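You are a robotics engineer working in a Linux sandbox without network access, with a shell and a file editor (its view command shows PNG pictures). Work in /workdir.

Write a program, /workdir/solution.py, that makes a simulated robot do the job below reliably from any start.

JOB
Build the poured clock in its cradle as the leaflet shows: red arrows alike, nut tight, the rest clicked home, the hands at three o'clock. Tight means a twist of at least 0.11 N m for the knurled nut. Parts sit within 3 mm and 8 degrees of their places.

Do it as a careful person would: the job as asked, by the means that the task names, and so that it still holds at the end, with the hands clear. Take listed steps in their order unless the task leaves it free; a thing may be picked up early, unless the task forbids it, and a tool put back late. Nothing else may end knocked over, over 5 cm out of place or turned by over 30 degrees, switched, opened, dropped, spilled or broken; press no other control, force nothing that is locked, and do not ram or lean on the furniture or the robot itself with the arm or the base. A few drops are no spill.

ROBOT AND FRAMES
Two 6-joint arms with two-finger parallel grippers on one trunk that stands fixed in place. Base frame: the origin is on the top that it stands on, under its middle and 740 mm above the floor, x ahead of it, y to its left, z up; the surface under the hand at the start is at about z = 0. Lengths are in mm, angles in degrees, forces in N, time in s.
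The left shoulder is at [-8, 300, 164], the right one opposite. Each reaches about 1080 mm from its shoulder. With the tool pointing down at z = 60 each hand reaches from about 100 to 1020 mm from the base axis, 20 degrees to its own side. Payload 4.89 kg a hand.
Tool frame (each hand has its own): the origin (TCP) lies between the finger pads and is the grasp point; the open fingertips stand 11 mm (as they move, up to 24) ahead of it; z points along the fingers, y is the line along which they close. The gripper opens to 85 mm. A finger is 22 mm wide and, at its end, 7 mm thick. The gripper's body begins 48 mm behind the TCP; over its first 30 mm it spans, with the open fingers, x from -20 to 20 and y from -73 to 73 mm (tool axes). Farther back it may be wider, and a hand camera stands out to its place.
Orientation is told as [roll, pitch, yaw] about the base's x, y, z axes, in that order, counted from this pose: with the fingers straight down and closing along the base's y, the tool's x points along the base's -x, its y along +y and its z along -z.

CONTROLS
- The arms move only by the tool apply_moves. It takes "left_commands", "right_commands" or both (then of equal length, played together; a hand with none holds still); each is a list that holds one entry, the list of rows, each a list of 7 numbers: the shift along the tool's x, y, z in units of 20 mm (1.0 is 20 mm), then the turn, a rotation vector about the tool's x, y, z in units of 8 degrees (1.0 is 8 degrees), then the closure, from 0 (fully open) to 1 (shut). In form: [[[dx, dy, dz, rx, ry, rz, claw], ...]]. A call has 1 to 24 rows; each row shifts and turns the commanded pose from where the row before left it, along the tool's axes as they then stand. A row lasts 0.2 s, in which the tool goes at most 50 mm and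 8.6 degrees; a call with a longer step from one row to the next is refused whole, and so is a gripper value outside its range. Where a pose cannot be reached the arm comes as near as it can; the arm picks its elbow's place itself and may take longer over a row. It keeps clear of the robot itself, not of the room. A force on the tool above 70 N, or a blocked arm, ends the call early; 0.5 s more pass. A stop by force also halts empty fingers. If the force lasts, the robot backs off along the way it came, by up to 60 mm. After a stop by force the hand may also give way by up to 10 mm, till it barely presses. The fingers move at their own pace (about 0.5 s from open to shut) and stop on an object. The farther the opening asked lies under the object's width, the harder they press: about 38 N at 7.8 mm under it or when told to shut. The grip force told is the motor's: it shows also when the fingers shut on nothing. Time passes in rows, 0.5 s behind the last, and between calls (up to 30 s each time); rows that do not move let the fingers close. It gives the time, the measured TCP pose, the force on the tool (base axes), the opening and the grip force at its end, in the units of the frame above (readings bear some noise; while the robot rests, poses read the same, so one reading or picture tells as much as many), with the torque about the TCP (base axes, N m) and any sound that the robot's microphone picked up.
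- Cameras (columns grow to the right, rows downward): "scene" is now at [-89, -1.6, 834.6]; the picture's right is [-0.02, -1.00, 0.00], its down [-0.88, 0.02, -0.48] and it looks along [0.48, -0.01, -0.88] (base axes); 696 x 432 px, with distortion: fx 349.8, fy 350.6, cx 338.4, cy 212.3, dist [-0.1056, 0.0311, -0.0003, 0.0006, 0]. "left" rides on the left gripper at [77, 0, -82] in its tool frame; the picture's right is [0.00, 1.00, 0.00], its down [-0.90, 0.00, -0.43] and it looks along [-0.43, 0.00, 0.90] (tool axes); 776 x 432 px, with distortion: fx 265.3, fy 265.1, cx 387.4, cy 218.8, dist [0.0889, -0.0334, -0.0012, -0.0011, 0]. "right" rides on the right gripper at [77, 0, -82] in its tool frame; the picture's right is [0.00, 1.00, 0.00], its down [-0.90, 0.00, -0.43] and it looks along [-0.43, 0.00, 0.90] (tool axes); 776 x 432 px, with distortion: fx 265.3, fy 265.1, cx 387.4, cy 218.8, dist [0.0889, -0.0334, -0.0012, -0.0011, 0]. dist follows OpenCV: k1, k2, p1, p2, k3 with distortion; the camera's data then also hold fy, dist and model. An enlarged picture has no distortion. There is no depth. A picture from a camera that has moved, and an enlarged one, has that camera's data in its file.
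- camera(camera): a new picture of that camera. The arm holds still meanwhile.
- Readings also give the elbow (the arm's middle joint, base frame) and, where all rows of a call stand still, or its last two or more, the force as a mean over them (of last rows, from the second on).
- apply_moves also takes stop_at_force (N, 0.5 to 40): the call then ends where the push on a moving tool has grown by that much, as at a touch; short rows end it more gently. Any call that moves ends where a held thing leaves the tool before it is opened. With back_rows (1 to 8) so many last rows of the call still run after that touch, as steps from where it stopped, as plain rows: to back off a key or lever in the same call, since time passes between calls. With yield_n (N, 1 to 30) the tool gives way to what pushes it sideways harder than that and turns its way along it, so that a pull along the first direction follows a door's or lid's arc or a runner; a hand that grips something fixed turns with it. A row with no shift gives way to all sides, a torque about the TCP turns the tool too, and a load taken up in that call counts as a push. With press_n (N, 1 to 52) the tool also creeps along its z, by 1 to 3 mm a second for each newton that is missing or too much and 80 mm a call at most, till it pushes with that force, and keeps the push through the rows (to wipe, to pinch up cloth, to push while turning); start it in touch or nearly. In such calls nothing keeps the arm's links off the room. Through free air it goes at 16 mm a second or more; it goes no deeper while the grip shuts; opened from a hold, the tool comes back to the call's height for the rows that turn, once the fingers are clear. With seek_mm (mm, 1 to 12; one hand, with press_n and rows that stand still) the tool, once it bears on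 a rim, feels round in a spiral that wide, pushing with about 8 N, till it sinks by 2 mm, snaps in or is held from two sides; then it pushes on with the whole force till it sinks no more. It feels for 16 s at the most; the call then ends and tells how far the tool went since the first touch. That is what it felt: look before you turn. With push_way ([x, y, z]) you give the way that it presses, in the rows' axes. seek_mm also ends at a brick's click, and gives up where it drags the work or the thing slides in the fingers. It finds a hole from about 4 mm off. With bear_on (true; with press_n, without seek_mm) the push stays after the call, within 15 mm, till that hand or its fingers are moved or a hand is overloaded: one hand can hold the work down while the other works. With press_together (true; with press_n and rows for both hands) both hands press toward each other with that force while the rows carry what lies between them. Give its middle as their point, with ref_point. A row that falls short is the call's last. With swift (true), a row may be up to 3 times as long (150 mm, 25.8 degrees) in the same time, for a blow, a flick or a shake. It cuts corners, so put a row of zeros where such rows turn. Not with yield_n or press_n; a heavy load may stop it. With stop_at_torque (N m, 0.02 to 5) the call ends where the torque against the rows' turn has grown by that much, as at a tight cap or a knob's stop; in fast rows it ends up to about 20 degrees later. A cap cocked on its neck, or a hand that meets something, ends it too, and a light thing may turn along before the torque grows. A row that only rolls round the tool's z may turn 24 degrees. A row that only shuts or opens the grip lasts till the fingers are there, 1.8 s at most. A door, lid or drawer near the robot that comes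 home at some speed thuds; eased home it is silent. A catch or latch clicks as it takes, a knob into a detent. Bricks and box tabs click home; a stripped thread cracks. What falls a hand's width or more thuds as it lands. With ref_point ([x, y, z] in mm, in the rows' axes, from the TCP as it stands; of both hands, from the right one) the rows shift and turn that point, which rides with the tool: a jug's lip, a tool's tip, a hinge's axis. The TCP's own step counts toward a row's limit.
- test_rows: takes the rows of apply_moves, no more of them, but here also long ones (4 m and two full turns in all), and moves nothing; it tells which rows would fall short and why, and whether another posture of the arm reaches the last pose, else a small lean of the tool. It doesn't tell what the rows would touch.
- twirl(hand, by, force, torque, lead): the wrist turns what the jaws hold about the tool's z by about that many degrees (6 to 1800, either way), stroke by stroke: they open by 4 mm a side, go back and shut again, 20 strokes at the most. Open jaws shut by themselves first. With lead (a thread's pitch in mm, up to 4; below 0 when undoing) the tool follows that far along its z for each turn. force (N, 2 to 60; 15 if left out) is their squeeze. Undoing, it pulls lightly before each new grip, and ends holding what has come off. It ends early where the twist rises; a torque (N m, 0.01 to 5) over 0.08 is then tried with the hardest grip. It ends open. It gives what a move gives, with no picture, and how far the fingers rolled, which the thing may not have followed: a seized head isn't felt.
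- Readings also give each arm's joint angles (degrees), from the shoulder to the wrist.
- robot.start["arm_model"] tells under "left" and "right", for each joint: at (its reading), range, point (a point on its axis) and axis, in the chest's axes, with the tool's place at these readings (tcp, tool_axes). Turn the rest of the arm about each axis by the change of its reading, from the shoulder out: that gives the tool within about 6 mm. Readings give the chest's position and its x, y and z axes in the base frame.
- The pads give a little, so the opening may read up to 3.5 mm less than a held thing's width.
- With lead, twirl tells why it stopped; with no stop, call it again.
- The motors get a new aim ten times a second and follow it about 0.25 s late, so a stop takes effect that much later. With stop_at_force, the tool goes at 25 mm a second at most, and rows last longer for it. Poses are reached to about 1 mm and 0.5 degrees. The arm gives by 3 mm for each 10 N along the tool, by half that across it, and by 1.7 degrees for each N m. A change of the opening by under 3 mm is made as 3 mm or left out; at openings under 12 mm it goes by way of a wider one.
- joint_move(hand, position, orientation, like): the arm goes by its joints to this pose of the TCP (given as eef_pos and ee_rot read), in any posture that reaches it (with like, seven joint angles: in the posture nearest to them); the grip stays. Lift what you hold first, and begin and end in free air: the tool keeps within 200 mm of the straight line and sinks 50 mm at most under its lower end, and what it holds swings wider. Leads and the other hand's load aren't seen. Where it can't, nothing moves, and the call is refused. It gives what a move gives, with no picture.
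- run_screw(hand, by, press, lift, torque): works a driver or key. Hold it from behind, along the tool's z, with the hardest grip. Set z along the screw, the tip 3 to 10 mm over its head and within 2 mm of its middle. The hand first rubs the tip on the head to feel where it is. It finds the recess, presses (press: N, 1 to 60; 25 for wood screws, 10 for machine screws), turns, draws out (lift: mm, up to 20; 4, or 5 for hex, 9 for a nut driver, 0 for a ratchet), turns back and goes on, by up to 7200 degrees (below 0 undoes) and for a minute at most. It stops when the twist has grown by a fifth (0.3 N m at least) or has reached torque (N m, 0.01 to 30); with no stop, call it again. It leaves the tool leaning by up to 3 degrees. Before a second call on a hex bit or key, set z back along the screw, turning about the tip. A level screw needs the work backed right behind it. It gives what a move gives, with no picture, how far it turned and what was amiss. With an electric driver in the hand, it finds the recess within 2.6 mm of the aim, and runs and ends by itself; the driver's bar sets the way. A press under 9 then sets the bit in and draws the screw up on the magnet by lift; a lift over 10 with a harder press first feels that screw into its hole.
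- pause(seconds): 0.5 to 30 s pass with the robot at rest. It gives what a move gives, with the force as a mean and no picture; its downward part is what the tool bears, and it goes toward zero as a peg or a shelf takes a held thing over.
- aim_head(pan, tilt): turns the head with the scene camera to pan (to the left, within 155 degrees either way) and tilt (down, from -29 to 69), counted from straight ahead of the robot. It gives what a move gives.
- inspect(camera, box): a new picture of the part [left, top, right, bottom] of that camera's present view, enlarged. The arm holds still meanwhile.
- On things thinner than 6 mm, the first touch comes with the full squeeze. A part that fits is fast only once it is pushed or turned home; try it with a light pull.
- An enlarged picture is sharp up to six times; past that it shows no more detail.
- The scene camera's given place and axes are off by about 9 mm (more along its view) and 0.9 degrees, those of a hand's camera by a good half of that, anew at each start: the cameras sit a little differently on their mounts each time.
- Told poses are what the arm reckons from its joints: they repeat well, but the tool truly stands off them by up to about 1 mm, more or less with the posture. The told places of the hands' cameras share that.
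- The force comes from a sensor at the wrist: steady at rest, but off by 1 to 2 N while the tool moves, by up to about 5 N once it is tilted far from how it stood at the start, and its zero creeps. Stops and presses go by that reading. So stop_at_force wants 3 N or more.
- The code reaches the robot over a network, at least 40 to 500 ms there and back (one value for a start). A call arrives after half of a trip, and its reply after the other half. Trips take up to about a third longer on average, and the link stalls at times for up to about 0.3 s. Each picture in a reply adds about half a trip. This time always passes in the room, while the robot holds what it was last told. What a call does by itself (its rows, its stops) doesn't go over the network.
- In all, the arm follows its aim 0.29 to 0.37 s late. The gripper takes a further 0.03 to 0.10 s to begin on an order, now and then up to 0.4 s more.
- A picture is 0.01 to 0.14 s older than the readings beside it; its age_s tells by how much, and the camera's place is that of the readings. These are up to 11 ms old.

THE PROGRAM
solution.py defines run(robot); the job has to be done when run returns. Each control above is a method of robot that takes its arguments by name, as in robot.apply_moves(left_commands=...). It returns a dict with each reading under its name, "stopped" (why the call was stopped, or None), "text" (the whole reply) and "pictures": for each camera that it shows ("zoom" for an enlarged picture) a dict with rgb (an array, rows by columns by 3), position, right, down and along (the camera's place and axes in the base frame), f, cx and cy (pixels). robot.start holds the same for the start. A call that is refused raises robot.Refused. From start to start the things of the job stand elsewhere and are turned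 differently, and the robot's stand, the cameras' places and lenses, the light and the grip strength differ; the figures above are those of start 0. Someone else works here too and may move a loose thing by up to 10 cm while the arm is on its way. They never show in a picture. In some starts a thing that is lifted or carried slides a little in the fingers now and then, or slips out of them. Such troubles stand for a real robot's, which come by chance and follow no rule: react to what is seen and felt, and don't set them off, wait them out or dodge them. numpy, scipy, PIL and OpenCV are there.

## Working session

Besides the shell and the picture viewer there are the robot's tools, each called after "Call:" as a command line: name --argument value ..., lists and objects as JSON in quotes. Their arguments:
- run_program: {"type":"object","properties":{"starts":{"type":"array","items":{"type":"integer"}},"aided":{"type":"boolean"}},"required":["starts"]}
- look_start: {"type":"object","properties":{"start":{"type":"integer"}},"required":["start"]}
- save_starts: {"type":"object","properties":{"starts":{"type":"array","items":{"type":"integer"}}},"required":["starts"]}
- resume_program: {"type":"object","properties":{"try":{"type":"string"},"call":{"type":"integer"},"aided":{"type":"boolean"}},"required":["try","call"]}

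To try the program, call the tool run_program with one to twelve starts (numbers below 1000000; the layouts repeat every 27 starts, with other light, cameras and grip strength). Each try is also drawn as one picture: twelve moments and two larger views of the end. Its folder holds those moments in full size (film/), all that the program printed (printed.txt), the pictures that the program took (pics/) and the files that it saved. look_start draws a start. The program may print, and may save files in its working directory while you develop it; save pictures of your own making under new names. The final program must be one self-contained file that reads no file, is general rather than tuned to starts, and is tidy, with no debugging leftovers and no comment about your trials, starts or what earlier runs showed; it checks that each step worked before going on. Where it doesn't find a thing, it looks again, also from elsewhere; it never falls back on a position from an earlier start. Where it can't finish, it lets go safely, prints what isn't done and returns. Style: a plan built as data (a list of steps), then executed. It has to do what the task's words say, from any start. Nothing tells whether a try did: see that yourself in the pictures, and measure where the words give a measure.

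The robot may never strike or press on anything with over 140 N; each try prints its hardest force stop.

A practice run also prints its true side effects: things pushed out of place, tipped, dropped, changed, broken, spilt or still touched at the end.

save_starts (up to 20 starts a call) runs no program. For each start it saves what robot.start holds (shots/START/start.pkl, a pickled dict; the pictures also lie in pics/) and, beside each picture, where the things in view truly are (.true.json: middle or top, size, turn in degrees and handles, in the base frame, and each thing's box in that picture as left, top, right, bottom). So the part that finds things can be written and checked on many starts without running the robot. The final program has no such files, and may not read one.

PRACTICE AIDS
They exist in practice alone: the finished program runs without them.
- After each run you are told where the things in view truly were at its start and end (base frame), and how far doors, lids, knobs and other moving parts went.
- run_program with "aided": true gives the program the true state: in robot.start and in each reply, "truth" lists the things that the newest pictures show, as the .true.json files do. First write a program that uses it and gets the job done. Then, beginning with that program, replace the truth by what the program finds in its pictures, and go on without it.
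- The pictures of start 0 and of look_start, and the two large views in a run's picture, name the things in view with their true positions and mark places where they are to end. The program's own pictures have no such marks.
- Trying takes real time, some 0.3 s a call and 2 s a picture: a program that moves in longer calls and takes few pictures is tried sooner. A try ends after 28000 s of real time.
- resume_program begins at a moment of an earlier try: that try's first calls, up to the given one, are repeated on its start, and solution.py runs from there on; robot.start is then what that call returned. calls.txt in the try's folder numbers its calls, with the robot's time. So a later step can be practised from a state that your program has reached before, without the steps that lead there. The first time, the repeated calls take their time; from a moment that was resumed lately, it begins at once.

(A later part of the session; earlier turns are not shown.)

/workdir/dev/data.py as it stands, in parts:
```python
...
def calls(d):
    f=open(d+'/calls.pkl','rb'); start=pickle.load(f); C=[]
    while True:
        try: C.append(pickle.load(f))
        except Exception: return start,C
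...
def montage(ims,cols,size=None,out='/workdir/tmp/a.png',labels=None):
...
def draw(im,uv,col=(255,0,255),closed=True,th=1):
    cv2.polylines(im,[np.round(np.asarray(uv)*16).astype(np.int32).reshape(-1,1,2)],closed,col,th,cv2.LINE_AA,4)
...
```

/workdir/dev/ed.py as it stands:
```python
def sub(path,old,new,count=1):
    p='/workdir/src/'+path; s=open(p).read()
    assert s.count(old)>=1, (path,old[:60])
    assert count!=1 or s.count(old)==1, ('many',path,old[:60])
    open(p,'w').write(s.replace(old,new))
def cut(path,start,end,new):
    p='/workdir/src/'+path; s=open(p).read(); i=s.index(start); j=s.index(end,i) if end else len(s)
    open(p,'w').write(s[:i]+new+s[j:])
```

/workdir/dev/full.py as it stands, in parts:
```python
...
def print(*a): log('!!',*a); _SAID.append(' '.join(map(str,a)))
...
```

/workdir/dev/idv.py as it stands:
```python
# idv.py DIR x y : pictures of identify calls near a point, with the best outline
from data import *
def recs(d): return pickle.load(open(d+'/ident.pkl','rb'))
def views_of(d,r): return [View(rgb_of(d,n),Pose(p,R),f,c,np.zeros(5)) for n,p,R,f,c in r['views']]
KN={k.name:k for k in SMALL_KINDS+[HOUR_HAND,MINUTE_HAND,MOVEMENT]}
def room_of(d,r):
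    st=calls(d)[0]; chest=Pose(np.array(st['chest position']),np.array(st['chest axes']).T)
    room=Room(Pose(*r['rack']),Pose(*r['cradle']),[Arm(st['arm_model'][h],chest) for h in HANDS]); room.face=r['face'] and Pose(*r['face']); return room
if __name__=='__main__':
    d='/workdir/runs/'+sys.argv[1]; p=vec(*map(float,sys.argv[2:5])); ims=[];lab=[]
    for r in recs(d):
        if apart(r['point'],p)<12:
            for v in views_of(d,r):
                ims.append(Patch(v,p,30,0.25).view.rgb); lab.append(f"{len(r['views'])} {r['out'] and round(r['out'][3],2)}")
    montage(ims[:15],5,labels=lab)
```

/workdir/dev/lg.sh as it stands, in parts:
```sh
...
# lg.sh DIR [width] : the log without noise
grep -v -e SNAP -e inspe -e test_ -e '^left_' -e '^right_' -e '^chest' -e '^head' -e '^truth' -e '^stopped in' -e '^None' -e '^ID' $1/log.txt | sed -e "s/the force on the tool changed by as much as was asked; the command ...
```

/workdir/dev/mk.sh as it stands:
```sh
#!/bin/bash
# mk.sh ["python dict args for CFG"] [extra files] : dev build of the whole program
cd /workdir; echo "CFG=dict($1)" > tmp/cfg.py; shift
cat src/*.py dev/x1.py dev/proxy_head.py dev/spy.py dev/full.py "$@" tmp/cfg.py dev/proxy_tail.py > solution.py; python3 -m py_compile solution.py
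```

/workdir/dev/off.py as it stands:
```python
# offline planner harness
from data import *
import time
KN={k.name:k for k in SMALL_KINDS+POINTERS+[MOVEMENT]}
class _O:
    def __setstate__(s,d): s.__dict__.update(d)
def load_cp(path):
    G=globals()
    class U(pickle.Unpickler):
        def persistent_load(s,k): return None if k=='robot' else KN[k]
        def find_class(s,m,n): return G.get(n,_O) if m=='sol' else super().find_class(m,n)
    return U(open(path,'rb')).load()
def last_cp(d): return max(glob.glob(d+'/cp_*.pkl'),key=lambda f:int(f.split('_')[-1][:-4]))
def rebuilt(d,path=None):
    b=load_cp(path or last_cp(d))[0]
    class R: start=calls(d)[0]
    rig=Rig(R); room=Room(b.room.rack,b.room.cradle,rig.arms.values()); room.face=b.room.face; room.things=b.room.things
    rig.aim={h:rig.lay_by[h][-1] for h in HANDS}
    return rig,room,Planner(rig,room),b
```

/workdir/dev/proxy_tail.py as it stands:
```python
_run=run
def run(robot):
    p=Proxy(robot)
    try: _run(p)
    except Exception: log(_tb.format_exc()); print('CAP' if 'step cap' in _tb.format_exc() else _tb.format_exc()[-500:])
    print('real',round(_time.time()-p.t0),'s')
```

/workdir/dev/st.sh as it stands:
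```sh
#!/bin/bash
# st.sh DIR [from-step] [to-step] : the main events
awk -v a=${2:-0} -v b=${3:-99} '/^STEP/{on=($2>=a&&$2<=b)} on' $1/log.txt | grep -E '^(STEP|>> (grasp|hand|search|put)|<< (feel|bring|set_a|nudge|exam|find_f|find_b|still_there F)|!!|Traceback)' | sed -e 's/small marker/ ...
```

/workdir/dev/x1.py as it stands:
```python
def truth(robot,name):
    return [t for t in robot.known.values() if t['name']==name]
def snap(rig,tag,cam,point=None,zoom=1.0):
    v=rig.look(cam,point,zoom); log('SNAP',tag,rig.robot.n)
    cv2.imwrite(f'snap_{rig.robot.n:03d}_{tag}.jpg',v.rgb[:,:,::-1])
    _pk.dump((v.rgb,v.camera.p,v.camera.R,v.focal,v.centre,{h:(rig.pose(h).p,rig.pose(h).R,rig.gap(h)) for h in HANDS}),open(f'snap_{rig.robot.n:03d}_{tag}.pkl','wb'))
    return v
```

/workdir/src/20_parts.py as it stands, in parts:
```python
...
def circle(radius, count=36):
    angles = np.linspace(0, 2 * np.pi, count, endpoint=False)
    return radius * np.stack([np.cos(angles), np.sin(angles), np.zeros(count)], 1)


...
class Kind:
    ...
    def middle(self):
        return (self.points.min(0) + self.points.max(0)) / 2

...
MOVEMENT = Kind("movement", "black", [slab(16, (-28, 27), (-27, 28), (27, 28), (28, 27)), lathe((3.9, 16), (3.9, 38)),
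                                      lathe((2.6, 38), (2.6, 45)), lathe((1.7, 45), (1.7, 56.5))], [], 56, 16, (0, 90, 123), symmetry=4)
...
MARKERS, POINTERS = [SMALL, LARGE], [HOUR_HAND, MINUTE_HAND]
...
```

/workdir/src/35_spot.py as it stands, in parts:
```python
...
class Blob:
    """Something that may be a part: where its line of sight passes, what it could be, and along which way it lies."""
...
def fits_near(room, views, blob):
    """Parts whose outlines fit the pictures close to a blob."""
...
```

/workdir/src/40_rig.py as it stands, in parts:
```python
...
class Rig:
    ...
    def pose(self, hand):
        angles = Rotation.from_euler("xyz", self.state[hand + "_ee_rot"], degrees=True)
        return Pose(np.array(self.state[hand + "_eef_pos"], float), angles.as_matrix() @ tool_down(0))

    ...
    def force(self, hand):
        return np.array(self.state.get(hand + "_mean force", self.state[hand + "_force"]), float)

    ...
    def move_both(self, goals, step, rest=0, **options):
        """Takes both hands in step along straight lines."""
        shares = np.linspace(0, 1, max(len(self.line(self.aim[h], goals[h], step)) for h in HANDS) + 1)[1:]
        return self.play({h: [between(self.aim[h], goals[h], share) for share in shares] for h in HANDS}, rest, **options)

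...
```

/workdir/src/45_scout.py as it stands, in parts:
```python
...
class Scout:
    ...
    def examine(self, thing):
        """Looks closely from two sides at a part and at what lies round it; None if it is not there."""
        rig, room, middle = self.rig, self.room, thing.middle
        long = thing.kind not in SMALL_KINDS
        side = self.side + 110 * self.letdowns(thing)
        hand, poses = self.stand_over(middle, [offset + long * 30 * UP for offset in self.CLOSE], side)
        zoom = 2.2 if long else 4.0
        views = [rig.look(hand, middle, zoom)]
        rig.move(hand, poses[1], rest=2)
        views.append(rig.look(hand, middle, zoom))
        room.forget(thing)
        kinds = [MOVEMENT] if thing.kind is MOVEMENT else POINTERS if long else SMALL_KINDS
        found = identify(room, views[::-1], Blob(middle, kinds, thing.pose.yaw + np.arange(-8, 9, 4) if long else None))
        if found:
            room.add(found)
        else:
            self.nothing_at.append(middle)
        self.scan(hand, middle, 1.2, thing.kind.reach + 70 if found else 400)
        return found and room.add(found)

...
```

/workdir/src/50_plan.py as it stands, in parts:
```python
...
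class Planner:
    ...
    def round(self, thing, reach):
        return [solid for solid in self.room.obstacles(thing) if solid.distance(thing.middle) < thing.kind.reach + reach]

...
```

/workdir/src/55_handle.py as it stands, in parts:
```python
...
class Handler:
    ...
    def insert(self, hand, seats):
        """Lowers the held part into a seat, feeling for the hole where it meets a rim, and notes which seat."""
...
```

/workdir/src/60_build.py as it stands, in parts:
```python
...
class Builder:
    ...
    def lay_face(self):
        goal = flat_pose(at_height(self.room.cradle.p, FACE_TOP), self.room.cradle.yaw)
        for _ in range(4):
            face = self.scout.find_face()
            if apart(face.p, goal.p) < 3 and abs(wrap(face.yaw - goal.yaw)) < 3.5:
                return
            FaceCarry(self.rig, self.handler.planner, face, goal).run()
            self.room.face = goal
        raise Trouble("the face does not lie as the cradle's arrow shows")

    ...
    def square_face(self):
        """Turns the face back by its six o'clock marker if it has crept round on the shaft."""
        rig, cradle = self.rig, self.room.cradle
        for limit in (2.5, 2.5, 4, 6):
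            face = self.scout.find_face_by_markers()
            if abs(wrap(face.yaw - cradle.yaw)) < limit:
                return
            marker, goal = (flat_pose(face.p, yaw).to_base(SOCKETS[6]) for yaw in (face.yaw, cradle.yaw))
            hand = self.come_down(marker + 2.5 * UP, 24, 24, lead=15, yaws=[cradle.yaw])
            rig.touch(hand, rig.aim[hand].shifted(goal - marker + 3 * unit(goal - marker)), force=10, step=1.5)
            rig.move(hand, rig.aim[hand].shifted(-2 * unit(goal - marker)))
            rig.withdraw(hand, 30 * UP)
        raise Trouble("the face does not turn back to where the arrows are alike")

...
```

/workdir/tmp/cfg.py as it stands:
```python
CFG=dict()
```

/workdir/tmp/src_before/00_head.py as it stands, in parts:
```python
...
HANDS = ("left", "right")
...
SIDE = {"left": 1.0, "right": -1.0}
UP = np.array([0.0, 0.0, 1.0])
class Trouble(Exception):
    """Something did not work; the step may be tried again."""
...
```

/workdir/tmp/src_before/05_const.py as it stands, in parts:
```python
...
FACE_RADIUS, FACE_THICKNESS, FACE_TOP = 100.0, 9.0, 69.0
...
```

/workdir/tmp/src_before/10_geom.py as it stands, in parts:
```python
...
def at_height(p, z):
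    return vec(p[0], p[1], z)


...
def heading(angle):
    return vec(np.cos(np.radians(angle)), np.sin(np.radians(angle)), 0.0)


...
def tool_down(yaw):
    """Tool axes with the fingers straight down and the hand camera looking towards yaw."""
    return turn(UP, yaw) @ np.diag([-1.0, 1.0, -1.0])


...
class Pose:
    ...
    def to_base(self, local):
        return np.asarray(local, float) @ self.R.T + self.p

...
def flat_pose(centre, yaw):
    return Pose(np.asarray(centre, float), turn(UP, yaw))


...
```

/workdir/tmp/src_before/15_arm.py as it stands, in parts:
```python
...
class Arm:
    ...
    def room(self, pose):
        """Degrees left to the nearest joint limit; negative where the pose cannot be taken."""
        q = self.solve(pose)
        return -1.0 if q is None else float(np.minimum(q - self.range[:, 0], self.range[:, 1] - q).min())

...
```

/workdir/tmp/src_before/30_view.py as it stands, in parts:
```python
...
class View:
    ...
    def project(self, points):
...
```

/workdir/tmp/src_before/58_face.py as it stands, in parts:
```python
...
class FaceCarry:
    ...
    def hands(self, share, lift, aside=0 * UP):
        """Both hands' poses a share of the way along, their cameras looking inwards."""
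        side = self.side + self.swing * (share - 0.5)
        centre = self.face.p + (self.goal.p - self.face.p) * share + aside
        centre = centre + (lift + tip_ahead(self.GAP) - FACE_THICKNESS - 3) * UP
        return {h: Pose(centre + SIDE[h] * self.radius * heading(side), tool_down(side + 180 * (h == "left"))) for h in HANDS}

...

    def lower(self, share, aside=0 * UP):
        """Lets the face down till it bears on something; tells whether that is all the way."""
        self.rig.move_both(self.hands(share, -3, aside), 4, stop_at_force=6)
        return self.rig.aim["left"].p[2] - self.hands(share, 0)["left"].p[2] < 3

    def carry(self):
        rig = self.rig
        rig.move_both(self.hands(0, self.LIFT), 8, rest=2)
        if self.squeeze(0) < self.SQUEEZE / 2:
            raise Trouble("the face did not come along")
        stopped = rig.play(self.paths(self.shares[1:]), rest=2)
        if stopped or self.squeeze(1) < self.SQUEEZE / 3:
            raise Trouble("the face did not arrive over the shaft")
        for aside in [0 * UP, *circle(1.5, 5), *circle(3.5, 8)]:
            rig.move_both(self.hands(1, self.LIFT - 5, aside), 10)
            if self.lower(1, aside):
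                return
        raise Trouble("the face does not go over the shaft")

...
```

```bash
cd /workdir; grep -E "^(269|270|271|272|273|274) " runs/029_start63/log.txt | sed -E "s/\{[^}]*\}//; s/apply t=//" | cut -c1-330; python3 - <<'E'
import sys; sys.path.insert(0,'/workdir/dev')
from data import *
C={c[0]:c for c in calls('/workdir/runs/029_start63')[1]}
for n in (270,271,272,273): print(n,C[n][3]['right_joint angles'],C[n][3]['left_joint angles'],C[n][3].get('heard'))
print(C[271][3]['text'][:400])
E
for s in 72 59 57 55; do awk '/^STEP 3 /{on=1} /^STEP 4 /{on=0} on' runs/029_start$s/log.txt | grep -E " L[0-9]+ .* R[0-9]+ " | sed -E "s/g[0-9.]+\/[0-9]+//g; s/\{[^}]*\}//; s/stopped in.*/STOP/; s/apply t=[0-9.]+//" | grep -m1 -B3 STOP; echo; done
```

```text
269 331.5  L3 p[346.6 319.0 75.7] r[-0.1 0.8 -61.9] F[-7.1 15.0 1.9] g60.0/0 R3 p[449.1 134.3 74.0] r[0.0 0.7 118.7] F[6.1 -13.3 1.5] g60.3/0 
270 334.0  L9 p[346.5 319.1 124.6] r[-0.1 0.8 -62.0] F[-7.7 15.0 -0.8] g60.0/0 R9 p[448.7 134.2 123.1] r[0.0 0.9 118.7] F[8.1 -15.0 -0.6] g60.0/0 
271 339.5  L24 p[440.2 80.3 125.3] r[-0.1 0.9 -138.9] F[16.3 15.9 -0.5] g60.3/0 R24 p[283.1 -61.3 121.3] r[-0.1 1.2 41.8] F[-16.4 -15.1 0.0] g60.3/0 
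272 340.4  L1 p[439.8 80.3 121.0] r[-0.2 0.9 -138.9] F[16.6 16.3 -0.3] g60.3/0 R1 p[282.8 -61.3 116.0] r[-0.1 0.9 41.9] F[-16.4 -14.9 -0.4] g60.3/0 
273 342.5  L12 p[440.2 80.6 98.0] r[-0.2 0.9 -139.1] F[-0.1 0.0 0.5] g60.0/0 R12 p[283.1 -60.8 93.7] r[0.0 0.8 42.0] F[-0.2 0.7 1.6] g60.0/0 stopped in row 8 (right hand): the force on the tool changed by as much as was asked; the commanded pose now lies on the row's line, as far along as the tool got
274 343.8  L3 p[441.0 80.7 121.4] r[-0.1 0.8 -138.9] F[0.1 -0.2 0.2] g60.0/0 R3 p[285.1 -61.0 121.4] r[0.0 0.7 41.9] F[-0.3 0.1 0.2] g60.0/0 
270 [43.9, 29.7, 0.0, 85.6, 115.1, 90.9, -74.9] [-6.2, -23.4, 0.0, 141.9, 118.1, 90.7, -68.2] None
271 [39.7, -2.2, 0.0, 126.9, 123.5, 90.2, -2.1] [27.0, 8.9, 0.0, 114.7, 123.8, 90.9, -112.0] None
272 [39.7, -1.8, 0.0, 127.6, 124.8, 90.1, -2.2] [27.0, 9.2, 0.0, 115.1, 124.5, 90.9, -111.9] None
273 [39.7, 0.6, 0.0, 129.4, 129.3, 90.1, -2.3] [27.0, 11.3, 0.0, 116.7, 128.2, 90.9, -112.1] None
time_s: 339.5
left_eef_pos: [440.2, 80.3, 125.3]
left_ee_rot: [-0.1, 0.9, -138.9]
left_force: [16.2, 16.3, -0.6]
left_mean force: [16.31, 15.88, -0.53]
left_wrist_torque: [0.11, -0.22, -0.41]
left_finger_gap: 60.3
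left_finger_force: 0.3
left_joint angles: [27.0, 8.9, 0.0, 114.7, 123.8, 90.9, -112.0]
left_elbow: [115.1, 383.9, 583.8]
right_eef_pos: [283.1, -61.3, 121.3]
right_ee_rot: [-0.1, 1.2, 41
350   L9 p[377.2 469.7 125.1] r[-0.1 0.7 -51.7] F[-8.2 13.9 -1.3]  R9 p[509.8 305.5 127.4] r[0.0 0.5 129.0] F[8.6 -13.4 -1.7]  
351   L24 p[427.2 192.7 125.8] r[-0.2 0.6 -129.1] F[11.8 16.1 -0.7]  R24 p[294.9 28.0 124.6] r[-0.2 1.0 52.1] F[-11.9 -15.7 -1.2]  
352   L1 p[427.5 192.8 121.5] r[-0.1 0.7 -129.1] F[13.3 16.8 -0.3]  R1 p[295.3 28.4 120.0] r[-0.3 1.0 52.1] F[-13.4 -16.9 -1.0]  
353   L12 p[427.5 193.1 99.4] r[0.0 0.8 -129.4] F[0.4 1.4 -0.9]  R12 p[294.7 28.2 97.6] r[-0.2 0.9 52.2] F[-0.8 -1.2 -0.3]  STOP

292   L9 p[293.2 362.8 126.2] r[0.2 0.7 -74.9] F[-1.9 15.7 -0.3]  R9 p[349.2 159.3 126.4] r[-0.3 0.7 105.7] F[2.0 -15.4 -0.7]  
293   L24 p[388.0 62.6 125.0] r[0.1 0.9 -105.0] F[5.7 16.5 0.0]  R24 p[334.3 -141.0 125.6] r[-0.2 0.7 75.6] F[-5.3 -16.1 -0.9]  
294   L1 p[387.6 62.4 120.2] r[0.2 0.8 -105.0] F[5.6 15.8 0.1]  R1 p[333.9 -140.9 120.3] r[-0.2 0.7 75.6] F[-5.6 -15.3 -0.4]  
295   L12 p[388.0 63.1 77.2] r[0.2 1.0 -105.0] F[-0.1 1.7 0.5]  R12 p[334.0 -141.5 77.9] r[-0.1 0.8 75.7] F[0.3 -0.9 0.3]  STOP

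263   L9 p[363.9 424.0 125.0] r[0.2 0.7 -78.4] F[-1.6 14.6 -1.2]  R9 p[405.2 216.5 124.8] r[0.0 0.8 101.4] F[0.9 -14.0 -1.6]  
264   L22 p[330.7 164.3 123.8] r[-0.1 0.9 -101.0] F[3.4 16.3 -0.8]  R22 p[288.7 -42.6 124.4] r[-0.1 0.8 78.7] F[-3.6 -15.6 -1.0]  
265   L1 p[330.9 164.2 118.3] r[-0.1 0.8 -101.0] F[3.3 16.5 -0.2]  R1 p[288.7 -42.9 119.8] r[-0.1 0.8 78.7] F[-3.7 -15.5 -0.7]  
266   L12 p[330.8 164.9 75.1] r[-0.1 0.9 -100.9] F[0.3 0.7 -0.2]  R12 p[289.5 -42.7 77.1] r[-0.1 0.8 78.9] F[-0.9 -1.5 1.0]  STOP

279   L9 p[381.0 467.7 125.1] r[0.4 0.6 -64.7] F[-7.2 17.1 -1.4]  R9 p[470.0 276.1 125.3] r[0.1 0.7 115.0] F[6.7 -18.1 -0.6]  
280   L22 p[404.6 206.1 125.6] r[0.2 0.8 -114.8] F[7.2 16.4 -1.0]  R22 p[314.5 15.7 124.2] r[-0.2 0.8 64.9] F[-7.5 -17.7 -1.3]  
281   L1 p[405.0 205.3 120.6] r[0.2 0.8 -115.0] F[6.3 16.6 -1.1]  R1 p[314.7 15.6 119.3] r[-0.3 0.8 64.8] F[-6.8 -17.7 -0.9]  
282   L12 p[405.1 205.7 78.2] r[0.2 0.9 -114.9] F[0.1 1.8 -1.0]  R12 p[314.7 14.9 76.4] r[-0.2 0.8 64.9] F[-0.4 -2.9 0.5]  STOP
```

```bash
cd /workdir/dev; cat > ../tmp/e.py <<'E'
from ed import *
cut('58_face.py','    def lower(','    def carry(','''    def lower(self, share, aside=0 * UP):
        """Lets the face down till it bears on something, where the hands give way by themselves."""
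        self.rig.move_both(self.hands(share, -3, aside), 4, stop_at_force=6)

    def threads(self, aside):
        """Lets the face down over the tip of the shaft without easing the squeeze; tells whether the tip found the hole."""
        borne = []
        for lift in (self.LIFT - 4, 41, 37, 33):
            self.rig.move_both(self.hands(1, lift, aside), 2, rest=2)
            borne.append(sum(self.rig.force(h)[2] for h in HANDS))
            if borne[-1] - borne[0] > 7:
                self.rig.move_both(self.hands(1, self.LIFT - 4, aside), 4)
                return False
        return True

''')
cut('58_face.py','''        for aside in [0 * UP, *circle(1.5''','''        raise Trouble("the face does not go''','''        for aside in [0 * UP, *circle(3, 6)]:
            if self.threads(aside):
                return self.lower(1, aside)
''')
sub('60_build.py','''        goal = flat_pose(at_height(self.room.cradle.p, FACE_TOP), self.room.cradle.yaw)
''','''        """Lays the face a little anticlockwise, as the nut will take it along."""
        goal = flat_pose(at_height(self.room.cradle.p, FACE_TOP), self.room.cradle.yaw + 2)
''')
sub('60_build.py','(2.5, 2.5, 4, 6)','(3.5, 3.5, 4.5, 6)')
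E
./py ../tmp/e.py; cat > p29.py <<'E'
def p29(b):
    r=b.rig; r.__dict__.pop('parked',None); st=r.state
    r.lay_by={h: [Pose(at_height(arm.base + 440 * heading(SIDE[h] * angle), min(330 + 3 * angle, 550)), tool_down(0)) for angle in range(25, 116, 5)] for h, arm in r.arms.items()}
    if b.handler: b.handler.planner.pushed_from=[]
E
cat > ../tmp/p62.py <<'E'
def p62(b):
    p29(b); r=b.rig; r.state=dict(r.robot.start); r.robot.n=179
    r.aim={h:r.pose(h) for h in HANDS}; r.claw['left']=0.3
    b.room.things=[t for t in b.room.things if t.kind is not MOVEMENT]; b.scout.leads.append(r.pose('left').p)
E
ls ../runs/029_start62/cp_*; grep -n "^STEP" ../runs/029_start62/log.txt; sed -n '176,182p' ../runs/029_start62/calls.txt | cut -c1-100; grep -E "^17[6-9] |^18[01] " ../runs/029_start62/log.txt | cut -c1-100; cat proxy_head.py | head -40
```

```text
../runs/029_start62/cp_0.pkl
../runs/029_start62/cp_136.pkl
../runs/029_start62/cp_160.pkl
1:STEP 0 0 find the cradle, the rack, the face and the loose parts real0 cpu0
196:STEP 1 136 move aside what the face would cover real360 cpu45
230:STEP 2 160 lay the movement in the nest real420 cpu53
176 283.1 s apply_moves
177 283.7 s test_rows
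178 286.9 s apply_moves
179 288.6 s apply_moves
180 290.5 s apply_moves
181 290.9 s test_rows
182 294.8 s apply_moves
176 apply t=283.1  L4 p[201.5 54.6 46.1] r[0.0 -0.1 17.2] F[0.2 0.1 -1.0] g56.0/40 
177 test_ t=  every row is in reach
178 apply t=286.9  L20 p[285.6 85.3 144.4] r[-0.4 -0.6 -39.6] F[-0.1 0.4 -0.3] g0.0/31 heard: thud|s
179 apply t=288.6  L1 p[285.6 85.4 144.4] r[-0.5 -0.5 -39.5] F[-0.1 -0.3 -0.2] g65.6/0 
180 apply t=290.5  L4 p[285.3 85.5 179.1] r[-0.5 -0.5 -39.5] F[-0.1 -0.1 -0.4] g65.6/0 
181 test_ t=  every row is in reach
import pickle as _pk, time as _time, traceback as _tb
_L=open('log.txt','w')
def log(*a): _L.write(' '.join(map(str,a))+'\n'); _L.flush()
def _r(x): return '['+' '.join(f'{v:.1f}' for v in x)+']'
class Proxy:
    def __init__(s,robot):
        s._r=robot; s.Refused=robot.Refused; s.start=robot.start; s.n=0; s.cap=1e18; s._f=open('calls.pkl','wb'); s.truth=robot.start.get('truth'); s.t0=_time.time()
        s.known={(t['name'],tuple(t['centre'])):t for t in s.truth or []}
        _pk.dump(robot.start,s._f)
    def __getattr__(s,name):
        def f(**kw):
            if _time.time()>s.cap: raise TimeoutError('step cap')
            s.n+=1
            try: o=getattr(s._r,name)(**kw)
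            except s.Refused as e:
                log(s.n,name,'REFUSED',e); _pk.dump((s.n,name,kw,('refused',str(e))),s._f); s._f.flush(); raise
            lite=dict(o); lite['pictures']={k:{a:b for a,b in p.items() if a!='rgb'} for k,p in o.get('pictures',{}).items()}
            _pk.dump((s.n,name,kw,lite),s._f); s._f.flush()
            if o.get('truth'): s.truth=o['truth']; s.known.update({(t['name'],tuple(t['centre'])):t for t in s.truth})
            hands=[h for h in ('left','right') if h+'_commands' in kw or kw.get('hand')==h] or (['left','right'] if name=='pause' else [])
            opt={k:v for k,v in kw.items() if not k.endswith('_commands') and k!='box'}
            t=f"{s.n} {name[:5]} t={o.get('time_s','')} {opt or ''}"
            if 'time_s' in o:
                for h in hands:
                    t+=f" {h[0].upper()}{len(kw[h+'_commands'][0]) if h+'_commands' in kw else ''} p{_r(o[h+'_eef_pos'])} r{_r(o[h+'_ee_rot'])} F{_r(o.get(h+'_mean force',o[h+'_force']))} g{o[h+'_finger_gap']}/{o[h+'_finger_force']:.0f}"
            known=('time_s','left_','right_','chest ','head pan','right joints allow','left joints allow','truth')
            extra=[l for l in o['text'].split('\n') if not l.startswith(known)] if name not in('inspect','camera') else []
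            log(t,'|'.join(extra)[:400])
            return o
        return f
```

```bash
cd /workdir; dev/mk.sh "resume='/workdir/runs/029_start62/cp_160.pkl',stop=15,patch=p62" dev/p29.py tmp/p62.py
```

```text
(no output)
```

Call:
resume_program --try "029_start62" --call 178

```text
start 62: the program ran to its end; ended at 1213 s after 468 calls; force stops 0; side effects: none; picture: runs/030_start62/film.png
truly, at the start (base frame, mm): clock movement middle [202.0, 54.0, 28.0], turned 106.0 degrees; poured clock face middle [380.0, 298.0, 65.0], turned -31.0 degrees; dial washer middle [428.0, -167.0, 12.0], turned -92.0 degrees; knurled nut middle [410.0, -228.0, 4.0], turned -39.0 degrees; large hour marker middle [474.0, 10.0, 8.0], turned -73.0 degrees; large hour marker middle [161.0, -120.0, 8.0], turned 51.0 degrees; large hour marker middle [360.0, -243.0, 8.0], turned 141.0 degrees; large hour marker middle [467.0, -175.0, 12.0], turned -110.0 degrees; small hour marker middle [537.0, -251.0, 7.0], turned -162.0 degrees; small hour marker middle [252.0, 236.0, 7.0], turned 128.0 degrees; small hour marker middle [475.0, 176.0, 7.0], turned -40.0 degrees; small hour marker middle [352.0, -358.0, 7.0], turned -90.0 degrees; small hour marker middle [265.0, 6.0, 7.0], turned 62.0 degrees; short hour hand middle [406.0, -85.0, 15.0], turned -84.0 degrees; long minute hand middle [460.0, -90.0, 15.0], turned 180.0 degrees; leaflet middle [641.0, 84.0, 133.0], turned -90.0 degrees
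truly, at the end (base frame, mm): clock movement middle [193.0, 18.0, 17.0], turned -172.0 degrees; poured clock face middle [380.0, 298.0, 65.0], turned -31.0 degrees; dial washer middle [428.0, -167.0, 12.0], turned -92.0 degrees; knurled nut middle [410.0, -228.0, 4.0], turned -39.0 degrees; large hour marker middle [474.0, 10.0, 8.0], turned -73.0 degrees; large hour marker middle [161.0, -120.0, 8.0], turned 51.0 degrees; large hour marker middle [360.0, -243.0, 8.0], turned 141.0 degrees; large hour marker middle [467.0, -175.0, 12.0], turned -110.0 degrees; small hour marker middle [537.0, -251.0, 7.0], turned -162.0 degrees; small hour marker middle [252.0, 236.0, 7.0], turned 128.0 degrees; small hour marker middle [147.0, -310.0, 7.0], turned 60.0 degrees; small hour marker middle [475.0, 176.0, 7.0], turned -40.0 degrees; small hour marker middle [352.0, -358.0, 7.0], turned -90.0 degrees; small hour marker middle [265.0, 6.0, 7.0], turned 62.0 degrees; short hour hand middle [406.0, -85.0, 15.0], turned -84.0 degrees; long minute hand middle [460.0, -90.0, 15.0], turned 180.0 degrees

CAP
real 902 s
```

```bash
cd /workdir; W=140 dev/st.sh runs/030_start62 | head -24; grep -E "^ID" runs/030_start62/log.txt | grep -E "movement|\[(19|20)[0-9]" | head -12
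```

```text
STEP 2 179 lay the movement in the nest real0 cpu1
>> search movement
ex None 49s
>> search movement
ex None 13s
>> search movement
Traceback (most recent call last):
ID 1 [208.8 17.0 8.0] 1.5s
ID 1 movement 0.76 [191.0 18.6 14.7] tilt118 1.5s
ID 2 [191.0 18.6 14.7] 2.0s
ID 1 [207.8 31.8 8.0] 2.2s
ID 1 [203.0 54.6 8.0] 0.6s
ID 1 [193.4 19.8 8.0] 0.5s
ID 1 [209.6 31.2 8.0] 2.1s
ID 1 [202.5 301.0 8.0] 0.6s
ID 1 [194.1 313.0 8.0] 0.6s
ID 1 [200.1 283.0 8.0] 1.1s
ID 1 [200.1 262.6 8.0] 1.1s
ID 1 movement 0.65 [194.0 14.8 15.5] tilt126 1.5s
```

```bash
cd /workdir; cat > tmp/f.py <<'E'
from off import *
from idv import recs,views_of,room_of
d='/workdir/runs/030_start62'; ims=[]
st=calls(d)[0]; print([k for k in st][:30])
b=load_cp(last_cp(d))[0]
for r in recs(d):
    if len(r['views'])==2 or r['out'] and r['out'][0]=='movement':
        room=b.room; V=views_of(d,r)
        T=fits_near(room,V,Blob(r['point'],[MOVEMENT])); print(r['point'].round(),len(V),[(t.middle.round(),round(t.tilt),round(t.fit,2)) for t in T])
        if len(V)==2:
            for v in V:
                im=v.rgb.copy()
                for pc in MOVEMENT.pieces: draw(im,cv2.convexHull(v.project(last.to_base(pc)).astype(np.float32)))
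                ims.append(im)
        else: last=Pose(*r['out'][1:3])
montage(ims,2,(480,268))
E
dev/py ../tmp/f.py
```

```text
['stopped', 'text', 'time_s', 'left_eef_pos', 'left_ee_rot', 'left_force', 'left_wrist_torque', 'left_finger_gap', 'left_finger_force', 'left_joint angles', 'left_elbow', 'right_eef_pos', 'right_ee_rot', 'right_force', 'right_wrist_torque', 'right_finger_gap', 'right_finger_force', 'right_joint angles', 'right_elbow', "left joints allow a turn about the tool's z of", 'chest position', 'chest axes', 'head pan, tilt', 'heard', 'stopped in row 11 (left hand)', 'pictures', 'arm_model']
[204.  16.   8.] 1 [(array([200.,  20.,  28.]), 0, 0.5), (array([202.,  19.,  28.]), 0, 0.5), (array([202.,  17.,  28.]), 1, 0.52), (array([191.,  19.,  15.]), 118, 0.76), (array([191.,  19.,  15.]), 118, 0.75), (array([222.,  23.,  28.]), 90, 0.33)]
[191.  19.  15.] 2 [(array([193.,  19.,  16.]), 121, 0.7), (array([193.,  19.,  16.]), 121, 0.71), (array([200.,  20.,  28.]), 0, 0.27), (array([200.,  23.,  28.]), 0, 0.23), (array([200.,  23.,  28.]), 0, 0.23), (array([188.,  15.,  28.]), 91, 0.21)]
[200.  28.   8.] 1 [(array([194.,  15.,  16.]), 126, 0.65), (array([211.,  35.,  17.]), 126, 0.49), (array([192.,  30.,  28.]), 0, 0.33), (array([195.,  30.,  28.]), 0, 0.36), (array([194.,  15.,  15.]), 126, 0.63), (array([193.,  37.,  28.]), 1, 0.32)]
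[194.  15.  16.] 2 [(array([193.,  19.,  17.]), 121, 0.63), (array([193.,  19.,  16.]), 121, 0.61), (array([201.,  23.,  28.]), 0, 0.33), (array([201.,  23.,  28.]), 0, 0.33), (array([203.,  23.,  28.]), 0, 0.29), (array([203.,  34.,  17.]), 125, 0.22)]
[207.  24.   8.] 1 [(array([204.,  24.,  28.]), 0, 0.41), (array([202.,  23.,  28.]), 0, 0.44), (array([207.,  24.,  28.]), 1, 0.43), (array([192.,  19.,  14.]), 120, 0.72), (array([192.,  19.,  14.]), 120, 0.71), (array([203.,  34.,  17.]), 125, 0.35)]
[192.  19.  14.] 2 [(array([193.,  19.,  17.]), 119, 0.63), (array([193.,  19.,  17.]), 119, 0.63), (array([209.,  11.,  28.]), 0, 0.17), (array([216.,  11.,  28.]), 0, 0.2), (array([216.,  13.,  28.]), 0, 0.2), (array([196.,  18.,  28.]), 91, 0.19)]
[209.  14.   8.] 1 [(array([193.,  18.,  15.]), 120, 0.6), (array([193.,  18.,  15.]), 120, 0.61), (array([217.,   6.,  28.]), 0, 0.31), (array([216.,  12.,  28.]), 0, 0.31), (array([217.,   5.,  28.]), 0, 0.31), (array([224.,   8.,  17.]), 130, 0.28)]
```

View /workdir/tmp/a.png

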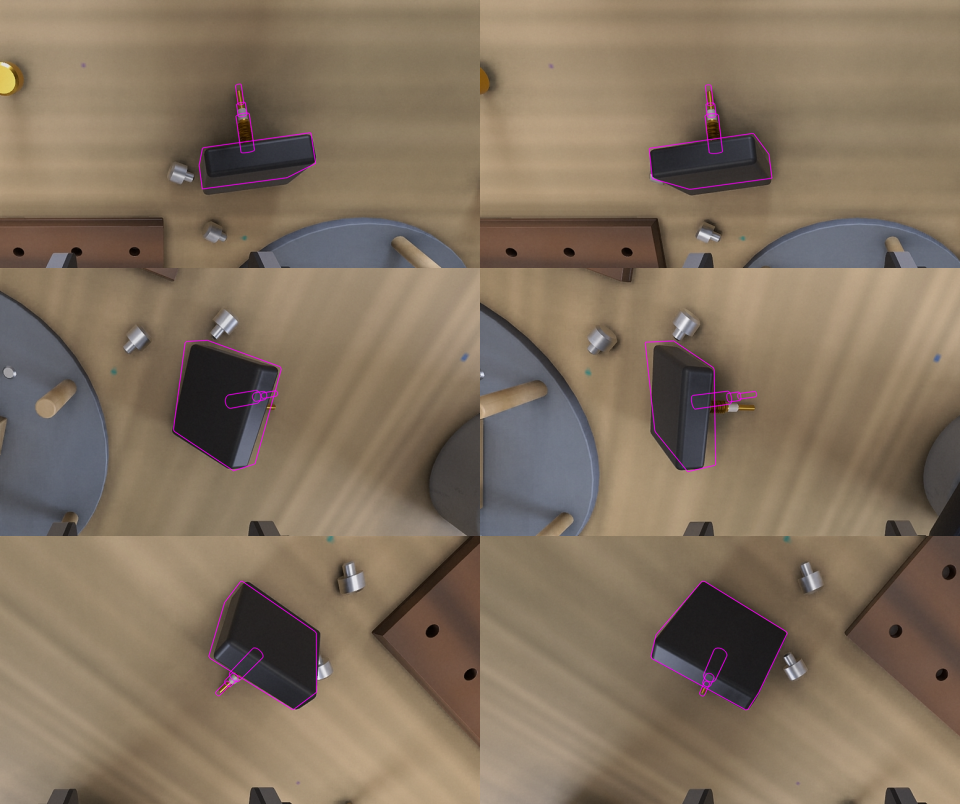

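```bash
cd /workdir/dev; cat > ../tmp/e.py <<'E'
from ed import *
sub('45_scout.py','np.arange(-8, 9, 4) if long else None','np.arange(-8, 9, 4) if kinds is POINTERS else None')
E
./py ../tmp/e.py; cd ..; dev/mk.sh "resume='/workdir/runs/029_start62/cp_160.pkl',stop=15,patch=p62" dev/p29.py tmp/p62.py
```

```text
(no output)
```

Call:
resume_program --try "029_start62" --call 178

```text
start 62: the program ran to its end; ended at 1263 s after 504 calls; force stops 0; side effects: none; picture: runs/031_start62/film.png
truly, at the start (base frame, mm): clock movement middle [202.0, 54.0, 28.0], turned 106.0 degrees; poured clock face middle [380.0, 298.0, 65.0], turned -31.0 degrees; dial washer middle [428.0, -167.0, 12.0], turned -92.0 degrees; knurled nut middle [410.0, -228.0, 4.0], turned -39.0 degrees; large hour marker middle [474.0, 10.0, 8.0], turned -73.0 degrees; large hour marker middle [161.0, -120.0, 8.0], turned 51.0 degrees; large hour marker middle [360.0, -243.0, 8.0], turned 141.0 degrees; large hour marker middle [467.0, -175.0, 12.0], turned -110.0 degrees; small hour marker middle [537.0, -251.0, 7.0], turned -162.0 degrees; small hour marker middle [252.0, 236.0, 7.0], turned 128.0 degrees; small hour marker middle [475.0, 176.0, 7.0], turned -40.0 degrees; small hour marker middle [352.0, -358.0, 7.0], turned -90.0 degrees; small hour marker middle [265.0, 6.0, 7.0], turned 62.0 degrees; short hour hand middle [406.0, -85.0, 15.0], turned -84.0 degrees; long minute hand middle [460.0, -90.0, 15.0], turned 180.0 degrees; leaflet middle [641.0, 84.0, 133.0], turned -90.0 degrees
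truly, at the end (base frame, mm): clock movement middle [360.0, 112.0, 76.0], turned 0.0 degrees; poured clock face middle [380.0, 298.0, 65.0], turned -31.0 degrees; dial washer middle [428.0, -167.0, 12.0], turned -92.0 degrees; knurled nut middle [410.0, -228.0, 4.0], turned -39.0 degrees; large hour marker middle [474.0, 10.0, 8.0], turned -73.0 degrees; large hour marker middle [161.0, -120.0, 8.0], turned 51.0 degrees; large hour marker middle [360.0, -243.0, 8.0], turned 141.0 degrees; large hour marker middle [467.0, -175.0, 12.0], turned -110.0 degrees; small hour marker middle [537.0, -251.0, 7.0], turned -162.0 degrees; small hour marker middle [147.0, -310.0, 7.0], turned 60.0 degrees; small hour marker middle [221.0, -18.0, 7.0], turned 69.0 degrees; short hour hand middle [406.0, -85.0, 15.0], turned -84.0 degrees; long minute hand middle [460.0, -90.0, 15.0], turned 180.0 degrees; drying block middle [380.0, 298.0, 30.0], turned -81.0 degrees; leaflet middle [641.0, 84.0, 133.0], turned -90.0 degrees

CAP
real 901 s
```

```bash
cd /workdir; W=150 dev/st.sh runs/031_start62 | head -40; grep -A14 "<< bring_over" runs/031_start62/log.txt | sed -E "s/\{[^}]*\}//; s/apply t=//" | cut -c1-190 | head -34
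```

```text
STEP 2 179 lay the movement in the nest real0 cpu0
>> search movement
Traceback (most recent call last):
```

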